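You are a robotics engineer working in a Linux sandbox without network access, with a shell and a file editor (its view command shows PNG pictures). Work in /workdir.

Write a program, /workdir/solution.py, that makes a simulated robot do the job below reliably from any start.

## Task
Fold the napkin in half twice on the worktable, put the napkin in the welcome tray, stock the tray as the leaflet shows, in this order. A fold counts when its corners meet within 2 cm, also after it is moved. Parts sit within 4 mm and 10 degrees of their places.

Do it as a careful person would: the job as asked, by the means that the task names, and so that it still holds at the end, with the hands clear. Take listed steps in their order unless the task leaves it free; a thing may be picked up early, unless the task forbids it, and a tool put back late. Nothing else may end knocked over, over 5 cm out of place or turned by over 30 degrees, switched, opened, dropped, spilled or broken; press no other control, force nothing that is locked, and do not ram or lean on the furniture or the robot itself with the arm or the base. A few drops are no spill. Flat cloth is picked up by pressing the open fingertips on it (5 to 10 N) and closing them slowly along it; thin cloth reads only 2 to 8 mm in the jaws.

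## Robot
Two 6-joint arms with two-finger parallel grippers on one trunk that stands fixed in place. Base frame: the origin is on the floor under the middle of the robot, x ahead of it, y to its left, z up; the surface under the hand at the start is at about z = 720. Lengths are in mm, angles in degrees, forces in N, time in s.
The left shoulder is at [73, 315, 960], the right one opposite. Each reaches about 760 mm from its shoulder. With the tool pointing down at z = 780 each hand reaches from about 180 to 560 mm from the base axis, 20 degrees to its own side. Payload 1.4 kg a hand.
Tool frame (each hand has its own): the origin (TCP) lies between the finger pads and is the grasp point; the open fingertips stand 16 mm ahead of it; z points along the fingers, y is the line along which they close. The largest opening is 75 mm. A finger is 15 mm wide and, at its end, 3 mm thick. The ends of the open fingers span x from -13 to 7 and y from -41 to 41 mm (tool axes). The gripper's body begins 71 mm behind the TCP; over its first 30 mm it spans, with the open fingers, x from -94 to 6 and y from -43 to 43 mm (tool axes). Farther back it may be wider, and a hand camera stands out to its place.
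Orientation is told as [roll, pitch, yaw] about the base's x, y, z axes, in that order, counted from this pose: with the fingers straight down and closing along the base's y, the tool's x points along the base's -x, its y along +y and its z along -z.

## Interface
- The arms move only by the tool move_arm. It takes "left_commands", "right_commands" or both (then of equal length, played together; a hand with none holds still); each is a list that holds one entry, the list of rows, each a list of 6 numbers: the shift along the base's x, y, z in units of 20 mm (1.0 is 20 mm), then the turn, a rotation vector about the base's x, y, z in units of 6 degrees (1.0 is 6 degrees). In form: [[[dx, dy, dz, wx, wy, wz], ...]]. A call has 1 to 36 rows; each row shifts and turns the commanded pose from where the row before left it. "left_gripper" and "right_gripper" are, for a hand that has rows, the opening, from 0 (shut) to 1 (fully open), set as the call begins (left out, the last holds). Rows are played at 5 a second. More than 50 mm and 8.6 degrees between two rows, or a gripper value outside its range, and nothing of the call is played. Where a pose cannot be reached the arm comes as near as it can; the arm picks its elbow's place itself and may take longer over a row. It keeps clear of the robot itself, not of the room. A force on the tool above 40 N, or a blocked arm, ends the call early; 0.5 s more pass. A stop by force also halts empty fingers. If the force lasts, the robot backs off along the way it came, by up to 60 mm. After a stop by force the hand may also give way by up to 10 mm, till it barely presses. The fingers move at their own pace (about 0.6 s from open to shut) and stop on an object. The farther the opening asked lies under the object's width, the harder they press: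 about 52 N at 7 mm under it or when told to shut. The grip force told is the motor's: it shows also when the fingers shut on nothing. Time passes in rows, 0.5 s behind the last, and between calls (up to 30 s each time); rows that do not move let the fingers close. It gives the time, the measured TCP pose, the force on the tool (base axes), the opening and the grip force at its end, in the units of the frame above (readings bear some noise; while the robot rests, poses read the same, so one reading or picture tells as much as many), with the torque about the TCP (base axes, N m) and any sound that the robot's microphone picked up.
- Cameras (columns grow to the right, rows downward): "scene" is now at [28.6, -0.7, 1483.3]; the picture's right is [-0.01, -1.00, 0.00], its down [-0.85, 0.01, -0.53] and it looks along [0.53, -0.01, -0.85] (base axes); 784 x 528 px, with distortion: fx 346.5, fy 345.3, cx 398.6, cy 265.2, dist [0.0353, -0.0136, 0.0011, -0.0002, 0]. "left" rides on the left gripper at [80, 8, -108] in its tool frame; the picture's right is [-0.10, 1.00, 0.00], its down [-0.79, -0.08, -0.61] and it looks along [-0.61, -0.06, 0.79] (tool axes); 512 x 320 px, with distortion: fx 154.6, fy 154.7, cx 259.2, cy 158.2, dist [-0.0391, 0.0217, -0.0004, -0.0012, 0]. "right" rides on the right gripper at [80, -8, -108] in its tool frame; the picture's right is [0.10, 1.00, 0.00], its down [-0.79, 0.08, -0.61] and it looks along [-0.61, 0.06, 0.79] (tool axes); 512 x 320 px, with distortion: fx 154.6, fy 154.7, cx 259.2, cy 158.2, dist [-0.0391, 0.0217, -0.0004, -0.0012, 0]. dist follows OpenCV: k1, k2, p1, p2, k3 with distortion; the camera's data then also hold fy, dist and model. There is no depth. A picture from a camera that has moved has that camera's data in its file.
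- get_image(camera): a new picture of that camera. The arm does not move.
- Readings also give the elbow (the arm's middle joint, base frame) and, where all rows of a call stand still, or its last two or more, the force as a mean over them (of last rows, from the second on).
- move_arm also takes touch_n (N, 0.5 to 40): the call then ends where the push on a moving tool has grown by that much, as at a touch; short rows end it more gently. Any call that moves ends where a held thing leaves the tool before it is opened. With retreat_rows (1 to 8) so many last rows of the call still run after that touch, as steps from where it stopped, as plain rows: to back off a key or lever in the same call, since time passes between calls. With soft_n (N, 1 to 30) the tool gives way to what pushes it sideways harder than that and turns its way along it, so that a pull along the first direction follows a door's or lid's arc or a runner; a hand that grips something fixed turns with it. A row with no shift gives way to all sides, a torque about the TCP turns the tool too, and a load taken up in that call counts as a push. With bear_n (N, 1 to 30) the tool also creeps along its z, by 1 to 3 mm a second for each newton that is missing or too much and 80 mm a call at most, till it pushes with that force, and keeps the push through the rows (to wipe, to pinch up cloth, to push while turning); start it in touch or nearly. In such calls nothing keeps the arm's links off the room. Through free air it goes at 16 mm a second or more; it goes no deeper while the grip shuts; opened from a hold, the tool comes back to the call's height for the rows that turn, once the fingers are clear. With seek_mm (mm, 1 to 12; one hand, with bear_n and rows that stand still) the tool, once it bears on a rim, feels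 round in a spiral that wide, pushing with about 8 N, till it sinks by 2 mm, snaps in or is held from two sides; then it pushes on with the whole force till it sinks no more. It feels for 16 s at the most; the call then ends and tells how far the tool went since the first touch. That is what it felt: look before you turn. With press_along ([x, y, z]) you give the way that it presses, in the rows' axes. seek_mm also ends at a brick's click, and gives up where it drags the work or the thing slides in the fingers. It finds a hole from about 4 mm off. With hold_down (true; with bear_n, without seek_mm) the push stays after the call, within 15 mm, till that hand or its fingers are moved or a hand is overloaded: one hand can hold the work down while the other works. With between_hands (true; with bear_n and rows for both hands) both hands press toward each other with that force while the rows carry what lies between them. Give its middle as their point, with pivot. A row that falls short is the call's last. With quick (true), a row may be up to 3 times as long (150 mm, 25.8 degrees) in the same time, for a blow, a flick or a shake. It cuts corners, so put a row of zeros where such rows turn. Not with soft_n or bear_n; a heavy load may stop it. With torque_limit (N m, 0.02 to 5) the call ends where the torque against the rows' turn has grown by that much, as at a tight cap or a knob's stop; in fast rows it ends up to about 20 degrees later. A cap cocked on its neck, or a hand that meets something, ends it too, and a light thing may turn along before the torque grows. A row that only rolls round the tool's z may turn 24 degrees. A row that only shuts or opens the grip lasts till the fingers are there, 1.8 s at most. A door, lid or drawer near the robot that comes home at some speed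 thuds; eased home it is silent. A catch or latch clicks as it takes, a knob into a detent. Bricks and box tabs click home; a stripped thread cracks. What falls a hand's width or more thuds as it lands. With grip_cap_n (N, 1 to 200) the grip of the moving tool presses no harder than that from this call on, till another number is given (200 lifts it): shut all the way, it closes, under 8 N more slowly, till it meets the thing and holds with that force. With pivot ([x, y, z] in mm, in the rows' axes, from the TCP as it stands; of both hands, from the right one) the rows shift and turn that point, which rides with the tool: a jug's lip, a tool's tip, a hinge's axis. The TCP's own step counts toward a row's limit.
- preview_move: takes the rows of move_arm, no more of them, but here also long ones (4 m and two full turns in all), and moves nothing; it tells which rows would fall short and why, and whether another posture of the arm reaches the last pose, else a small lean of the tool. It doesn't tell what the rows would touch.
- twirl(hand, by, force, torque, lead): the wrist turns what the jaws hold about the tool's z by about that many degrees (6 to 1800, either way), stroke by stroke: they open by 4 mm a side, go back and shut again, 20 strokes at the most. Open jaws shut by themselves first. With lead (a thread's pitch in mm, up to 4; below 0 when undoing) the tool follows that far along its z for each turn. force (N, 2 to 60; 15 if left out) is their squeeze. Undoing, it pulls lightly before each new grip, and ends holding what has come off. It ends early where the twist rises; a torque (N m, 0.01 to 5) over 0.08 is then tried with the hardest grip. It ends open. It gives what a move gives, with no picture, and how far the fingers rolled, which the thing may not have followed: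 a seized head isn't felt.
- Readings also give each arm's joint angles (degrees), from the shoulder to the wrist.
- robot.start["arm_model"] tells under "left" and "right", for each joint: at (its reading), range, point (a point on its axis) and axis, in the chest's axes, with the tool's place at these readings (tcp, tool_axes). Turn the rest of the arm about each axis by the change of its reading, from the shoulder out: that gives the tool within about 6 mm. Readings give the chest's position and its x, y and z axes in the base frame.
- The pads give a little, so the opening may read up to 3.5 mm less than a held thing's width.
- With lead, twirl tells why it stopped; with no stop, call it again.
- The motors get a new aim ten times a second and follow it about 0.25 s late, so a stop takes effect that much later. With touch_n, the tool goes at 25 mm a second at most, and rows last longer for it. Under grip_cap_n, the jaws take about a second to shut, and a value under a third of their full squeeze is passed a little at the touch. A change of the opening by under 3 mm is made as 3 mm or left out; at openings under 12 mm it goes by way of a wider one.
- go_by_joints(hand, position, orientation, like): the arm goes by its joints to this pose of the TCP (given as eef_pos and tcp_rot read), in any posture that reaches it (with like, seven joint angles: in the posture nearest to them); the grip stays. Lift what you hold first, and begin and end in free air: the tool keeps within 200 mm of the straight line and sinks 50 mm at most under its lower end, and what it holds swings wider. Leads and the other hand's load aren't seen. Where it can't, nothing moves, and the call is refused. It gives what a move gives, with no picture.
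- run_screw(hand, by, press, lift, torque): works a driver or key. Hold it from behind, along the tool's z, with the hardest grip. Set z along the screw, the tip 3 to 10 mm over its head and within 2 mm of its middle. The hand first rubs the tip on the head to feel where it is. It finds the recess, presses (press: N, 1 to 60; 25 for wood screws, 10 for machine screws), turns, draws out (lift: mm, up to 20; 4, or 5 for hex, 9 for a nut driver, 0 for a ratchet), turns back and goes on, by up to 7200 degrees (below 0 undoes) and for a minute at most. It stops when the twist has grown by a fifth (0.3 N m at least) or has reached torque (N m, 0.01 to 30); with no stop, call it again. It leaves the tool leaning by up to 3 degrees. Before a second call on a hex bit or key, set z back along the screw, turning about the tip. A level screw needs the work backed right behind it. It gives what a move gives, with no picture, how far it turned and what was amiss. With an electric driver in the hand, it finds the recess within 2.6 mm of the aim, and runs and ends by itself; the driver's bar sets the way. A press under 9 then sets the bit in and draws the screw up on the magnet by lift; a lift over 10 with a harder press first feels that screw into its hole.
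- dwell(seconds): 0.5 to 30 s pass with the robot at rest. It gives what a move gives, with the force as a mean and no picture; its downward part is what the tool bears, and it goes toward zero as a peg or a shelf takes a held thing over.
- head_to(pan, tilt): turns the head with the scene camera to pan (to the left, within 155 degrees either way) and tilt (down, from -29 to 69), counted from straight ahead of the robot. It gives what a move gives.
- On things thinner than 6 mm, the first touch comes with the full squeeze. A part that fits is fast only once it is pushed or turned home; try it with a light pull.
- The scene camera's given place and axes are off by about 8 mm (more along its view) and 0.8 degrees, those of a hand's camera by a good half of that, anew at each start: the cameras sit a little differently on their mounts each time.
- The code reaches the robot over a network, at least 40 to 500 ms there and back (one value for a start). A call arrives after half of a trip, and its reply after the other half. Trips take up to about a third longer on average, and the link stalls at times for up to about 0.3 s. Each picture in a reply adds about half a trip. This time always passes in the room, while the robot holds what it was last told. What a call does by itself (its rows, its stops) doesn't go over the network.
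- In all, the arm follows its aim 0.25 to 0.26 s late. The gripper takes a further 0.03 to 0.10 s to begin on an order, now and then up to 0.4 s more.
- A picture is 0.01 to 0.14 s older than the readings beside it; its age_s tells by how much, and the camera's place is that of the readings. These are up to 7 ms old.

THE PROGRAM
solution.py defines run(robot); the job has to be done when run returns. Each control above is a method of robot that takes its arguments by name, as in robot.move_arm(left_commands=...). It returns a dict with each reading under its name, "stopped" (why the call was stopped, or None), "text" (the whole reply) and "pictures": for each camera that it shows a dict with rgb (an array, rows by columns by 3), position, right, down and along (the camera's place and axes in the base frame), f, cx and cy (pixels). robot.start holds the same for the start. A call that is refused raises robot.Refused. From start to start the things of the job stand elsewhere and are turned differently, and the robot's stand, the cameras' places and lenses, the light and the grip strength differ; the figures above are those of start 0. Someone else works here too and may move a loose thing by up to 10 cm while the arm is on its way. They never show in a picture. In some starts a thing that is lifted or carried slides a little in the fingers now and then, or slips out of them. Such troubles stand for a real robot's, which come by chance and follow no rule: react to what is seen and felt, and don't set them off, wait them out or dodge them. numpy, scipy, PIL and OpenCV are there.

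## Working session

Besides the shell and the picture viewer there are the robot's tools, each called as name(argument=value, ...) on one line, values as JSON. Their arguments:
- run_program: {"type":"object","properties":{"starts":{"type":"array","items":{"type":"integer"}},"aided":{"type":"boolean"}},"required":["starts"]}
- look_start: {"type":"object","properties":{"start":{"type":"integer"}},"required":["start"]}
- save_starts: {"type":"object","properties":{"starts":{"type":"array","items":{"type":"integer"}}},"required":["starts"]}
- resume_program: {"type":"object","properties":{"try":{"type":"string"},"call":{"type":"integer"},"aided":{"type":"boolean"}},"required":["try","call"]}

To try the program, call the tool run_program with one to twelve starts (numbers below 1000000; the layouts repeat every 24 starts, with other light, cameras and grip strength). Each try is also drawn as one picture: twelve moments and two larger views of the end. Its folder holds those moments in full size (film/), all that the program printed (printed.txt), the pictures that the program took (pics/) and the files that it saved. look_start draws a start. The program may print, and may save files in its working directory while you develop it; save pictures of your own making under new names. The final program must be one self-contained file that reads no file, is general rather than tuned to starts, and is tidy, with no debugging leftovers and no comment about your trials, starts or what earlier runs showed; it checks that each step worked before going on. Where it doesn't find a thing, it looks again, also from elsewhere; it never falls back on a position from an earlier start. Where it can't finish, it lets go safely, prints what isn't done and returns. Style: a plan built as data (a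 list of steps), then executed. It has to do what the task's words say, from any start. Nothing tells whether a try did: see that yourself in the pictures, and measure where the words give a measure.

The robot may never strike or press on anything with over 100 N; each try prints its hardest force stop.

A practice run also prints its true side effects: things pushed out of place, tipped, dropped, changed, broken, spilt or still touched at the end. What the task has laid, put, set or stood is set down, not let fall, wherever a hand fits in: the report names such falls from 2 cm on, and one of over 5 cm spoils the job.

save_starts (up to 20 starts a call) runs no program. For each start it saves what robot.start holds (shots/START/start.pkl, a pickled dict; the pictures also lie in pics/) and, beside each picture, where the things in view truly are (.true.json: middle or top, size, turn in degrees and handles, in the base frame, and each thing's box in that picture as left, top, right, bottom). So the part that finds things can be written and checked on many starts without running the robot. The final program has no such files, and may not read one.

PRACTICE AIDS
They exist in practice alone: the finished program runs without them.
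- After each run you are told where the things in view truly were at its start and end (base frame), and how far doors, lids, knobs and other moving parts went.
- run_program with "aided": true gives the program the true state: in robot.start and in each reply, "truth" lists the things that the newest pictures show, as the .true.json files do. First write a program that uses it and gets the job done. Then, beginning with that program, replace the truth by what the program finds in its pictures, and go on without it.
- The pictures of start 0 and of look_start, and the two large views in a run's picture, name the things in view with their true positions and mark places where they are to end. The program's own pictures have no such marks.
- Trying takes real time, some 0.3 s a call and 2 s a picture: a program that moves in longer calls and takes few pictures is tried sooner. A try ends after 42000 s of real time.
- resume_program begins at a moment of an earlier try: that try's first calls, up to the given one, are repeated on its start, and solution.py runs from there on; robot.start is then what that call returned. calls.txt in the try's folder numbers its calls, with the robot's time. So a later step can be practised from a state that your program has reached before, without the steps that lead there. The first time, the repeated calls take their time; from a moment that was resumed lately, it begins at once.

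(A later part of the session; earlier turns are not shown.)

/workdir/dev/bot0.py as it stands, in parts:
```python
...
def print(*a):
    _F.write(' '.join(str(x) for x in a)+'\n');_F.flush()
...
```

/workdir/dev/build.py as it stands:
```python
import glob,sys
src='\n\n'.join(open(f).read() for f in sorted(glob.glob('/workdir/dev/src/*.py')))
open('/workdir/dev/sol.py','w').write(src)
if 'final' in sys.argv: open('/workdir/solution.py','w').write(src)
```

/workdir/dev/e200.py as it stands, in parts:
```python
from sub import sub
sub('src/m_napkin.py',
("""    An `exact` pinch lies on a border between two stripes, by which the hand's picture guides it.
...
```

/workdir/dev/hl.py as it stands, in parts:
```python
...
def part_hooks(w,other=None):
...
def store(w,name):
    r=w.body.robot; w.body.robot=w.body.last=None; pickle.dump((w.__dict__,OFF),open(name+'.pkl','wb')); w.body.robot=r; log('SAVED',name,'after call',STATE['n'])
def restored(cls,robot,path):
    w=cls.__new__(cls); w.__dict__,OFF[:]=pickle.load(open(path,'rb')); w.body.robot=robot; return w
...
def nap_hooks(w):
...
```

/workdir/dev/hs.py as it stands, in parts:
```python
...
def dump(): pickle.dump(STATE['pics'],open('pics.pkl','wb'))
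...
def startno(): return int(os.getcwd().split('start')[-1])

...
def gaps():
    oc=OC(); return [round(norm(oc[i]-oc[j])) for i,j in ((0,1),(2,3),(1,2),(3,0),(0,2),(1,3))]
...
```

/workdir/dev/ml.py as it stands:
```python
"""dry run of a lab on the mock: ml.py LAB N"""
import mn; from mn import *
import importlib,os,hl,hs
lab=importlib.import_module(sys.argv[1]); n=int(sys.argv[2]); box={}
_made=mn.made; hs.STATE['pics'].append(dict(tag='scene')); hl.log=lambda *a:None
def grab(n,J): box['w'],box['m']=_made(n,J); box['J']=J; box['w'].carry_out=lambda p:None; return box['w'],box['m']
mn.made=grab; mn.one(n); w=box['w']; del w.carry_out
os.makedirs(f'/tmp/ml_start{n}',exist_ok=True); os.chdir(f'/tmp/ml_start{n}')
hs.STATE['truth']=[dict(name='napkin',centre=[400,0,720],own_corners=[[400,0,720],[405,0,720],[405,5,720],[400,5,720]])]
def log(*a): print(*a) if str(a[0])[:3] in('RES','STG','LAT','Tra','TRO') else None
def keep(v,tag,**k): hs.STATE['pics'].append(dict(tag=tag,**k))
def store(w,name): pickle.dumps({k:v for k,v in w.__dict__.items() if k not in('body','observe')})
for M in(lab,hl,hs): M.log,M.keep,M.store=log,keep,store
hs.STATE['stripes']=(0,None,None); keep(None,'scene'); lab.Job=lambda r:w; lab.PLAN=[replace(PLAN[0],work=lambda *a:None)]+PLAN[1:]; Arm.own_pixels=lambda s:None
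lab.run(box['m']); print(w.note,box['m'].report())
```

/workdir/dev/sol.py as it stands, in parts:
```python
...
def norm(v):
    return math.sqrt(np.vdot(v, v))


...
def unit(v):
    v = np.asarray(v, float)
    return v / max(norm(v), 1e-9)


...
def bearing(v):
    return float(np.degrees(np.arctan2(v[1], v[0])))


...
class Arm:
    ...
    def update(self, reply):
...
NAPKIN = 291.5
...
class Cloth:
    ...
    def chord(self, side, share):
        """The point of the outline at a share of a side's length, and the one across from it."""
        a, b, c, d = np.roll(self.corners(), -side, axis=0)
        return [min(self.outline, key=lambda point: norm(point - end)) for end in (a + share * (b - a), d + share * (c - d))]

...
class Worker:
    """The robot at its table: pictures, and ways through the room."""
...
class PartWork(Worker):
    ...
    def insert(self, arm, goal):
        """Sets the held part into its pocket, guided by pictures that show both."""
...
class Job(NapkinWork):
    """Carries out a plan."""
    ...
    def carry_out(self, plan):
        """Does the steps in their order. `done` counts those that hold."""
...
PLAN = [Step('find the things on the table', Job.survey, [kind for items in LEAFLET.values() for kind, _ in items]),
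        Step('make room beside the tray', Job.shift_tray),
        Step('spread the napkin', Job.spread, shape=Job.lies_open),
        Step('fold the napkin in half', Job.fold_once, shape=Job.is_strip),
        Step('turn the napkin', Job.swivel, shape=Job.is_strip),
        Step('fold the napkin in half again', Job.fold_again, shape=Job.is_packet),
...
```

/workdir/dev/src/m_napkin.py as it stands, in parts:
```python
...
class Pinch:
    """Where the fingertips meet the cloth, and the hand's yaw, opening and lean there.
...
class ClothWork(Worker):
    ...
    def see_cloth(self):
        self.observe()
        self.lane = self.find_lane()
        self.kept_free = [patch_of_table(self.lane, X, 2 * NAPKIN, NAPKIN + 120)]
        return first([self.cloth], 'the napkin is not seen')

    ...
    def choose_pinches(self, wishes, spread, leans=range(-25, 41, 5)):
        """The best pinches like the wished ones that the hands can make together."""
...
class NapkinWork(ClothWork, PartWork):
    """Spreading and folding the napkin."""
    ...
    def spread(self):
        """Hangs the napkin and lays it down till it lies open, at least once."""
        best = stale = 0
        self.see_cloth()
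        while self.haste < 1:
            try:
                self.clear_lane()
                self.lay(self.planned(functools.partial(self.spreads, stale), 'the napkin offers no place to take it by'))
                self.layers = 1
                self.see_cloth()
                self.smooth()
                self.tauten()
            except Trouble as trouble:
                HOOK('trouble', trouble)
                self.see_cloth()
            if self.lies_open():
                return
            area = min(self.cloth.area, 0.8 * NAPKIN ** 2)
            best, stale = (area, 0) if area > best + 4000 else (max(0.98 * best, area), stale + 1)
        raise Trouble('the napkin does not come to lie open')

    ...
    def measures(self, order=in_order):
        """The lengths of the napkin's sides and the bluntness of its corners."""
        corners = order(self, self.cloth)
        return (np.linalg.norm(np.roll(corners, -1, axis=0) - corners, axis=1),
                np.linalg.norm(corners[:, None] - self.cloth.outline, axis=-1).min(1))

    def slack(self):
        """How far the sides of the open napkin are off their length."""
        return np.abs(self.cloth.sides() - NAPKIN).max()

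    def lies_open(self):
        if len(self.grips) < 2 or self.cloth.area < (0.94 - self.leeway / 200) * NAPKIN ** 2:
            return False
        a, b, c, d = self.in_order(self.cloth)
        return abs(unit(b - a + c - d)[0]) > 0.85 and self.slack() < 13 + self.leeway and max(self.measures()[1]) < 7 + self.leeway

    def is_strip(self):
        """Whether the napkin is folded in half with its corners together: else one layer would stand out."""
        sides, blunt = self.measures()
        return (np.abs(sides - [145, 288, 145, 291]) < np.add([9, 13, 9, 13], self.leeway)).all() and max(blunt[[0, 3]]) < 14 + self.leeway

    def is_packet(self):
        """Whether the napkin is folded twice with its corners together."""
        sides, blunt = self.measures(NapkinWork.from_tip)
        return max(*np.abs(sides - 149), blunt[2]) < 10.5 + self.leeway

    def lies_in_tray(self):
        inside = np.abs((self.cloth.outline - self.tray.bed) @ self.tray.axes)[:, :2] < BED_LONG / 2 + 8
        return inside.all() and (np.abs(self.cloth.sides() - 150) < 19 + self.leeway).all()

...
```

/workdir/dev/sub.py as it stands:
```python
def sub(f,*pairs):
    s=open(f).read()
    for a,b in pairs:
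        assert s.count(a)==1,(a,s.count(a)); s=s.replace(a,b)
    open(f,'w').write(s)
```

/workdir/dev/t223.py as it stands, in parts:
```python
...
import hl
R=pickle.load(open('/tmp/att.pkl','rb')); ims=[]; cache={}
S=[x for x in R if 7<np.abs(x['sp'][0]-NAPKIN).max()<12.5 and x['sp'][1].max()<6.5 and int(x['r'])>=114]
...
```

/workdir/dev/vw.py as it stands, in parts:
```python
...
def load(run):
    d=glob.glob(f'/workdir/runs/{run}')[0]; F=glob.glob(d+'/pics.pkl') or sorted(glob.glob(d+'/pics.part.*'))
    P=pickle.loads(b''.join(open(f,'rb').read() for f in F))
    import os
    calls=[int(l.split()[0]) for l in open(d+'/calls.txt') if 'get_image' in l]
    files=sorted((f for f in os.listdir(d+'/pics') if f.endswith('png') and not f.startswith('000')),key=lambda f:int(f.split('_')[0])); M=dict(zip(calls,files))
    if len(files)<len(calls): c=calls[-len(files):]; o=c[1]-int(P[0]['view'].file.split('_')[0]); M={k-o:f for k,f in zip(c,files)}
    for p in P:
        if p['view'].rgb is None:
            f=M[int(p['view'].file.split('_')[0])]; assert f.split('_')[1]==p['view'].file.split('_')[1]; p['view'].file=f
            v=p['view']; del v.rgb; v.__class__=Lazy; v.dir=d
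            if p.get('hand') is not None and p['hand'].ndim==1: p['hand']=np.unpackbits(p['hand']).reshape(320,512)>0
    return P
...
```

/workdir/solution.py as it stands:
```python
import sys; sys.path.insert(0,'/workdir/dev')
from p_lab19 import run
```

```bash
cd /workdir/dev; grep -n -E "^[A-Z_]+ = |^[A-Z_, ]+ = " src/e_models.py | head -30; sed -n '/^class Tray/,/^class Board/p' src/e_models.py | head -90; grep -h -B1 -E "RES tray|DID put_in_tray" ../runs/{095,114,131}_*/log.txt | cut -c1-200 | grep -v '^--'
```

```text
5:COLOURS = {
17:    L = logs(rgb)
240:LOBE = [(0, 26), (14, 38), (18.5, 44), (19, 51), (15.5, 57.5), (9, 60), (3, 58), (0, 55.5)]
241:FLASK = Kind('flask', [(0, 0, 'brown'), (0, 19.5, 'brown'), (29, 20, 'brown'), (64.5, 20, 'label'), (78, 19.7, 'brown'), (94, 9.3, 'brown'),
244:CRANBERRY = jar('cranberry jar', 'crimson', 'red')
245:APRICOT = jar('apricot jar', 'orange', 'orange')
246:HONEY = jar('honey jar', 'amber', 'yellow')
247:CUP = Kind('cup', [(0, 0, 'pewter'), (0, 14.3, 'pewter'), (44, 17.9, 'pewter'), (44, 16.5, 'pewter'), (44, 0, 'hollow')],
249:BELL = Kind('bell', [(0, 0, 'brass'), (0, 15.7, 'brass'), (24, 15.6, 'brass'), (40, 9.3, 'brass'), (40, 0, 'brass')], [(16, 90, 0)],
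251:HEART = Kind('heart', [(0, 0, 'peg'), (0, 11, 'peg'), (22, 11, 'peg'), (22, 0, 'peg')], [(14.5, 99, 0), (11, 81, 90)],
285:        J = np.array([((pixels(step + 0.01 * d) - uv) * across).sum(1) / 0.01 for d in np.eye(6)]).T
[252 554s 1828r] CLOTH area 0.27 sides [155. 145. 157. 150.] blunt [ 8. 12.  7.  6.] gaps [7, 9, 7, 10, 10, 10] xy 10 z [13, 7, 7, 14]
[252 554s 1828r] DID put_in_tray True gaps [7, 9, 7, 10, 10, 10] xy 10 z [13, 7, 7, 14]
[336 733s 2428r] CLOTH area 0.30 sides [160. 142. 188. 155.] blunt [11.  5.  6. 23.] gaps [28, 19, 7, 46, 32, 26] xy 46 z [21, 7, 10, 21]
[336 733s 2428r] DID put_in_tray False gaps [28, 19, 7, 46, 32, 26] xy 46 z [21, 7, 10, 21]
[247 555s 1854r] CLOTH area 0.26 sides [154. 157. 139. 151.] blunt [ 5. 11. 14. 12.] gaps [5, 14, 18, 29, 22, 25] xy 27 z [5, 7, 4, 17]
[247 555s 1854r] DID put_in_tray False gaps [5, 14, 18, 29, 22, 25] xy 27 z [5, 7, 4, 17]
[253 564s 1912r] CLOTH area 0.26 sides [165. 142. 140. 152.] blunt [9. 9. 2. 4.] gaps [6, 6, 4, 9, 10, 6] xy 9 z [10, 7, 7, 12]
[253 564s 1912r] DID put_in_tray True gaps [6, 6, 4, 9, 10, 6] xy 9 z [10, 7, 7, 12]
[685 1727s 4145r] CLOTH area 0.25 sides [156. 140. 145. 148.] blunt [5. 5. 4. 5.] gaps [3, 10, 14, 5, 13, 8] xy 11 z [8, 9, 18, 8]
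[685 1727s 4145r] DID put_in_tray True gaps [3, 10, 14, 5, 13, 8] xy 11 z [8, 9, 18, 8]
[266 604s 1229r] CLOTH area 0.26 sides [154. 150. 148. 149.] blunt [ 7. 10.  2.  3.] gaps [2, 11, 5, 11, 6, 10] xy 9 z [11, 10, 7, 16]
[266 604s 1229r] DID put_in_tray True gaps [2, 11, 5, 11, 6, 10] xy 9 z [11, 10, 7, 16]
[486 1069s 2576r] CLOTH area 0.29 sides [178. 152. 146. 160.] blunt [17. 11.  9.  6.] gaps [18, 45, 38, 19, 42, 7] xy 45 z [12, 9, 7, 7]
[486 1069s 2576r] DID put_in_tray False gaps [18, 45, 38, 19, 42, 7] xy 45 z [12, 9, 7, 7]
[196 432s 947r] CLOTH area 0.27 sides [150. 166. 151. 142.] blunt [ 5. 24.  1. 16.] gaps [18, 48, 36, 4, 53, 13] xy 53 z [7, 10, 7, 7]
[196 432s 947r] DID put_in_tray True gaps [18, 48, 36, 4, 53, 13] xy 53 z [7, 10, 7, 7]
[897 2006s 5113r] CLOTH area 0.27 sides [163. 140. 152. 151.] blunt [5. 9. 0. 3.] gaps [14, 27, 6, 34, 17, 23] xy 34 z [10, 12, 11, 13]
[897 2006s 5113r] DID put_in_tray True gaps [14, 27, 6, 34, 17, 23] xy 34 z [10, 12, 11, 13]
[1572 4013s 9085r] CLOTH area 0.28 sides [152. 148. 159. 155.] blunt [ 7.  3.  2. 10.] gaps [26, 29, 26, 24, 5, 34] xy 34 z [9, 10, 11, 7]
[1572 4013s 9085r] DID put_in_tray True gaps [26, 29, 26, 24, 5, 34] xy 34 z [9, 10, 11, 7]
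[918 2320s 5276r] CLOTH area 0.27 sides [158. 151. 153. 151.] blunt [11.  7.  1.  5.] gaps [6, 17, 9, 13, 6, 8] xy 17 z [7, 8, 7, 7]
[918 2320s 5276r] DID put_in_tray True gaps [6, 17, 9, 13, 6, 8] xy 17 z [7, 8, 7, 7]
[229 526s 1176r] CLOTH area 0.27 sides [136. 167. 155. 149.] blunt [ 5.  4. 12.  7.] gaps [3, 10, 9, 10, 11, 8] xy 11 z [25, 25, 29, 22]
[229 526s 1176r] RES tray False 11 [136. 167. 155. 149.] [ 5.  4. 12.  7.]
[495 1154s 2868r] CLOTH area 0.27 sides [136. 160. 172. 149.] blunt [ 4.  3. 12. 14.] gaps [16, 7, 21, 10, 11, 25] xy 25 z [7, 11, 16, 11]
[495 1154s 2868r] RES tray False 25 [136. 160. 172. 149.] [ 4.  3. 12. 14.]
```

```bash
cd /workdir/dev; python - <<'E'
from sub import sub
sub('src/m_napkin.py',
('''        """Hangs the napkin and lays it down till it lies open, at least once."""
''','''        """Hangs the napkin and lays it down, at least once, till it lies open. While there is time it has to lie taut, too."""
'''),
("""            if self.lies_open():
                return
            area =""","""            if self.lies_open() and self.slack() < np.interp(self.haste, [0, 0.35, 0.7], [5.7, 6.5, 19]):
                return
            area ="""))
E
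python build.py; cat > p_lab20.py <<'E'
import sys; sys.path.insert(0,'/workdir/dev')
from hl import *
import hs
LIMIT=float(os.environ.get('LABLIMIT',2000))
class Late(BaseException): pass
_s=Worker.observe
def see(s):
    if time.time()-STATE['t0']>STATE.get('limit',LIMIT): raise Late
    return _s(s)
Worker.observe=see
@guarded
def run(robot):
    w=Job(robot); part_hooks(w,nap_hooks(w))
    def did(f):
        store(w,f"{f.__name__}_{STATE['n']}"); f(); w.see_cloth(); STATE['pics'][-1].update(what=f.__name__)
    try:
        if startno()%24 in (19,0,5,8):
            w.carry_out(PLAN[:2]+PLAN[7:]); log('RES done'); return
        for st in PLAN[:2]: st.work(w,*st.arguments)
        while True:
            try:
                STATE['limit']=LIMIT-150; store(w,f"spread_{STATE['n']}")
                w.spread(); STATE['pics'][-1].update(what='spread')
                log('RES spread',STATE['n'],round(w.slack(),1)); STATE['limit']=LIMIT+500
                if time.time()-STATE['t0']>LIMIT-550: continue
                did(w.fold_once); log('RES strip',w.is_strip(),sorted(gaps())[:2]); dump()
                if not w.is_strip(): continue
                did(w.swivel); log('RES swivel',w.is_strip(),sorted(gaps())[:2])
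                if not w.is_strip(): continue
                did(w.fold_again); g=max(gaps()); log('RES packet',w.is_packet(),g,*[m.round() for m in w.measures(NapkinWork.from_tip)])
                if w.is_packet() and time.time()-STATE['t0']<LIMIT-50:
                    did(w.put_in_tray); log('RES tray',w.lies_in_tray(),max(gaps()),*[m.round() for m in w.measures(NapkinWork.from_tip)]); dump()
            except Trouble as t: log('RES trouble',t)
    except Late: log('LATE',STATE['n'])
E
(LABLIMIT=170 timeout 60 python ml.py p_lab20 1 2>&1 | tail -8 | cut -c1-300) & (LABLIMIT=170 timeout 60 python ml.py p_lab20 5 2>&1 | tail -5 | cut -c1-500); wait; printf "import sys; sys.path.insert(0,'/workdir/dev')\nfrom p_lab20 import run\n" > ../solution.py; python - <<'E'
from vw import *
import hl
R=pickle.load(open('/tmp/att.pkl','rb')); x=R[-3]; p=[p for p in load(x['run']) if p['n']==x['n'] and p['tag']=='scene'][-1]; c=p['cloth']
d='/workdir/runs/'+x['run']; w=hl.restored(Job,None,sorted(glob.glob(d+'/fold_once_*.pkl'))[0]); c=w.cloth; print(w.slack())
for k in(0,1):
  for t in(.15,.5,.85):
    ends=c.chord(k,t); way=unit(ends[0]-ends[1]); wishes=[Pinch(end - 30 * out, bearing(way), 10, slide=20 * out) for end, out in zip(ends, (way, -way))]
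    print(k,t,round(norm(np.subtract(*ends))-NAPKIN),[ch and [(round(p.yaw),p.lean) for p in ch.values()] for ch in (w.choose_pinches(dict(zip(w.arms, order)), 80) for order in (wishes, wishes[::-1]))])
E
```

```text
TROUBLE the right hand cannot reach [ 571. -429.  808.] ['aim', 'bring_over', 'low_way', 'first']
RES done
['flask~:l10>L c1', 'flask~:l-40>S c3', 'flask:r20>P c1', 'cranb:l-10>S c1', 'cranb:r-5>P c2', 'apric~:l-39>S c7 3s', 'apric:r-5>P c1', 'honey~:l30>L c2 2s', 'honey~:l-40>S c3', 'honey:r-5>P c0', 'heart~:l1>L c2 6s', 'heart~:r44>S c6', 'heart:r-0>P c0', 'bell:l-5>S c1', 'bell:r5>P c1', 'cup:l-0>S c0', 'cup:r-10>P c3', 'cup:r20>P c2', 'cup~:l-36>S c3', 'cup:r-5>P c1'] gap 248  room -4 (left finger vs 11@[312.  -5. 740.] nib [307.  -0. 757.] in ['stock_all', 'stock', 'make', 'set_down']) j3 34 sho
4.315126530423527
0 0.15 -2 [None, [(-94, 15), (86, 15)]]
0 0.5 -3 [None, [(-94, 5), (86, 15)]]
0 0.85 -3 [None, [(-34, 30), (86, 0)]]
1 0.15 -2 [None, [(-24, 25), (-24, 20)]]
1 0.5 -5 [None, [(-14, 20), (26, 25)]]
1 0.85 -4 [[(-23, 35), (-13, 30)], [(-13, 30), (27, 35)]]
```

```bash
cd /workdir/dev; LABLIMIT=700 timeout 25 python -u ml.py p_lab20 1 2>&1 | head -12 | cut -c1-300
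```

```text
(no output)
```

```bash
cd /workdir/dev; cat mn.py | cut -c1-260; cat > /tmp/ml2.py <<'E'
import faulthandler; faulthandler.dump_traceback_later(14,exit=True)
import sys; sys.path.insert(0,'/workdir/dev'); sys.argv=['ml.py','p_lab20','1']
exec(open('/workdir/dev/ml.py').read().replace("in('RES',","in('CLO','NOT','PLA','RES',"))
E
LABLIMIT=700 python -u /tmp/ml2.py 2>&1 | cut -c1-200 | (head -14; echo ...; tail -8)
```

```text
"""mock run of the napkin steps on the stored head pictures"""
from mp import *
def rect(end,way,long,wide):
    n=np.cross(Z,way); k=np.array([end-long*way-wide/2*n,end-wide/2*n,end+wide/2*n,end-long*way+wide/2*n,end-long*way-wide/2*n]); k[:,2]=720
    m=np.r_[0,np.cumsum(np.linalg.norm(np.diff(k,axis=0),axis=1))]; o=resampled(k,m,np.arange(0,m[-1],2))
    s,t=np.meshgrid(np.arange(-long,0,2.),np.arange(-wide/2,wide/2,2.)); s,t=s.ravel(),t.ravel(); P=at_height(end,720)+s[:,None]*way+t[:,None]*n
    return Cloth(o,np.full(len(o),np.exp(4j*np.radians(bearing(way)))),P,np.sin(2*np.pi*(s+long/2)/CHECK)+np.sin(2*np.pi*t/CHECK))
def diamond(end,way): u=heading(bearing(way)+45); return rect(end-80*way+74*u,u,148,148)
def ypl(R): a=Rotation.from_matrix(R@DOWN.T).as_euler('xyz',degrees=True); return np.array([a[2],-a[1],a[0]])
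def one(n):
    t0=time.time()
    class J(Job):
        def lay(s,lay):
            m.held=1.5; m.cur=None; super().lay(lay); end=lay.slope[-1]; way=unit(flat(end-lay.slope[-2])); ex=next(iter(lay.pinches.values())).exact; s.note.append(f'lay{len(lay.pinches)}{"e"*ex}@{end[:2]}')
            if not ex: s.cloth=rect(end+8*way,way,285,289) if len(lay.pinches)==2 else rect(end,way,230,200)
            elif s.layers==1: s.cloth=rect(end+5*way,way,143,288)
            else:
                s.cloth=rect(end+20*way,way,148,148); s.note.append(str([p.lean for p in lay.pinches.values()]))
        def swivel(s):
            super().swivel(); c=np.mean([nib_of(a.pose) for a in s.arms],axis=0); d=flat(s.grips[0]-c); s.cloth=rect(at_height(c,720)+72*unit(d),unit(d),143,288); s.note.append(f'swivel {bearing(d):.0f}')
        def put_in_tray(s):
            m.held=5; P,plan=next(s.drags(s.right),(None,None)); super().put_in_tray(); way=unit(flat(s.grips[0]-s.tray.bed)); s.cloth=diamond(s.tray.bed+80*way,way); p=P[s.right]; s.note.append(f'tray lean {p.lean} way {bearing(way):.0f} askew {wrap(bearing(w
    w,m=made(n,J)
    def hook(tag,*a):
        if tag=='trouble':
            w.note.append('!'+str(a[0]))
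            if len(w.note)>14: raise KeyboardInterrupt
        if tag=='did' and not a[1]: w.note.append('NO '+a[0].text)
    sol.HOOK=hook
    try: w.carry_out([replace(st,work=getattr(J,st.work.__name__)) for st in PLAN[1:7]]) 
    except (Trouble,KeyboardInterrupt) as e: w.note.append('FAIL '+str(e))
    except Exception: w.note.append(traceback.format_exc()[-500:])
    return f'{n}: cpu {time.time()-t0:.0f} '+' | '.join(w.note)+' '+m.report()
if __name__=='__main__':
    with Pool(2) as P:
        for r in P.imap(one,[int(a) for a in sys.argv[1:]] or sorted(H)): print(r[:700],flush=True)
NOTE ('shift', array([-35.,   9.,   0.]), 0.0, array([ 327., -330.,  737.]), 0)
CLOTH area 0.20 sides [172. 137. 140. 107.] blunt [19. 25. 23.  1.] gaps [5, 5, 5, 5, 7, 7] xy 7 z [0, 0, 0, 0]
PLAN 1 [('l', array([519., -27., 720.]), -94, 30), ('r', array([ 498., -129.,  720.]), -36, 0)]
CLOTH area 0.97 sides [285. 289. 285. 289.] blunt [0. 1. 0. 1.] gaps [5, 5, 5, 5, 7, 7] xy 7 z [0, 0, 0, 0]
PLAN 1 [('l', array([558.,  79., 720.]), 35, 25), ('r', array([ 315., -167.,  720.]), 45, 0)]
CLOTH area 0.97 sides [285. 289. 285. 289.] blunt [0. 1. 0. 1.] gaps [5, 5, 5, 5, 7, 7] xy 7 z [0, 0, 0, 0]
PLAN 1 [('l', array([315.,  79., 720.]), -45, 0), ('r', array([ 558., -167.,  720.]), -45, 15)]
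CLOTH area 0.97 sides [285. 289. 285. 289.] blunt [0. 1. 0. 1.] gaps [5, 5, 5, 5, 7, 7] xy 7 z [0, 0, 0, 0]
NOTE ('tauten', (1, 0.15), [-2, -2, -2, -6, -6, -6])
PLAN 1 [('l', array([ 324., -145.,  720.]), -50, 25), ('r', array([ 549., -145.,  720.]), 0, 15)]
CLOTH area 0.97 sides [285. 289. 285. 289.] blunt [0. 1. 0. 1.] gaps [5, 5, 5, 5, 7, 7] xy 7 z [0, 0, 0, 0]
NOTE ('tautened', [-2, -2, -2, -6, -6, -6])
NOTE ('tauten', (1, 0.5), [-2, -2, -2, -6, -6, -6])
PLAN 1 [('l', array([324., -44., 720.]), -140, 15), ('r', array([549., -44., 720.]), 20, 25)]
...
```

```bash
cd /workdir/dev; sed -i 's/way,285,289)/way,288,289)/' mn.py; cat ../solution.py
```

```text
import sys; sys.path.insert(0,'/workdir/dev')
from p_lab20 import run
```

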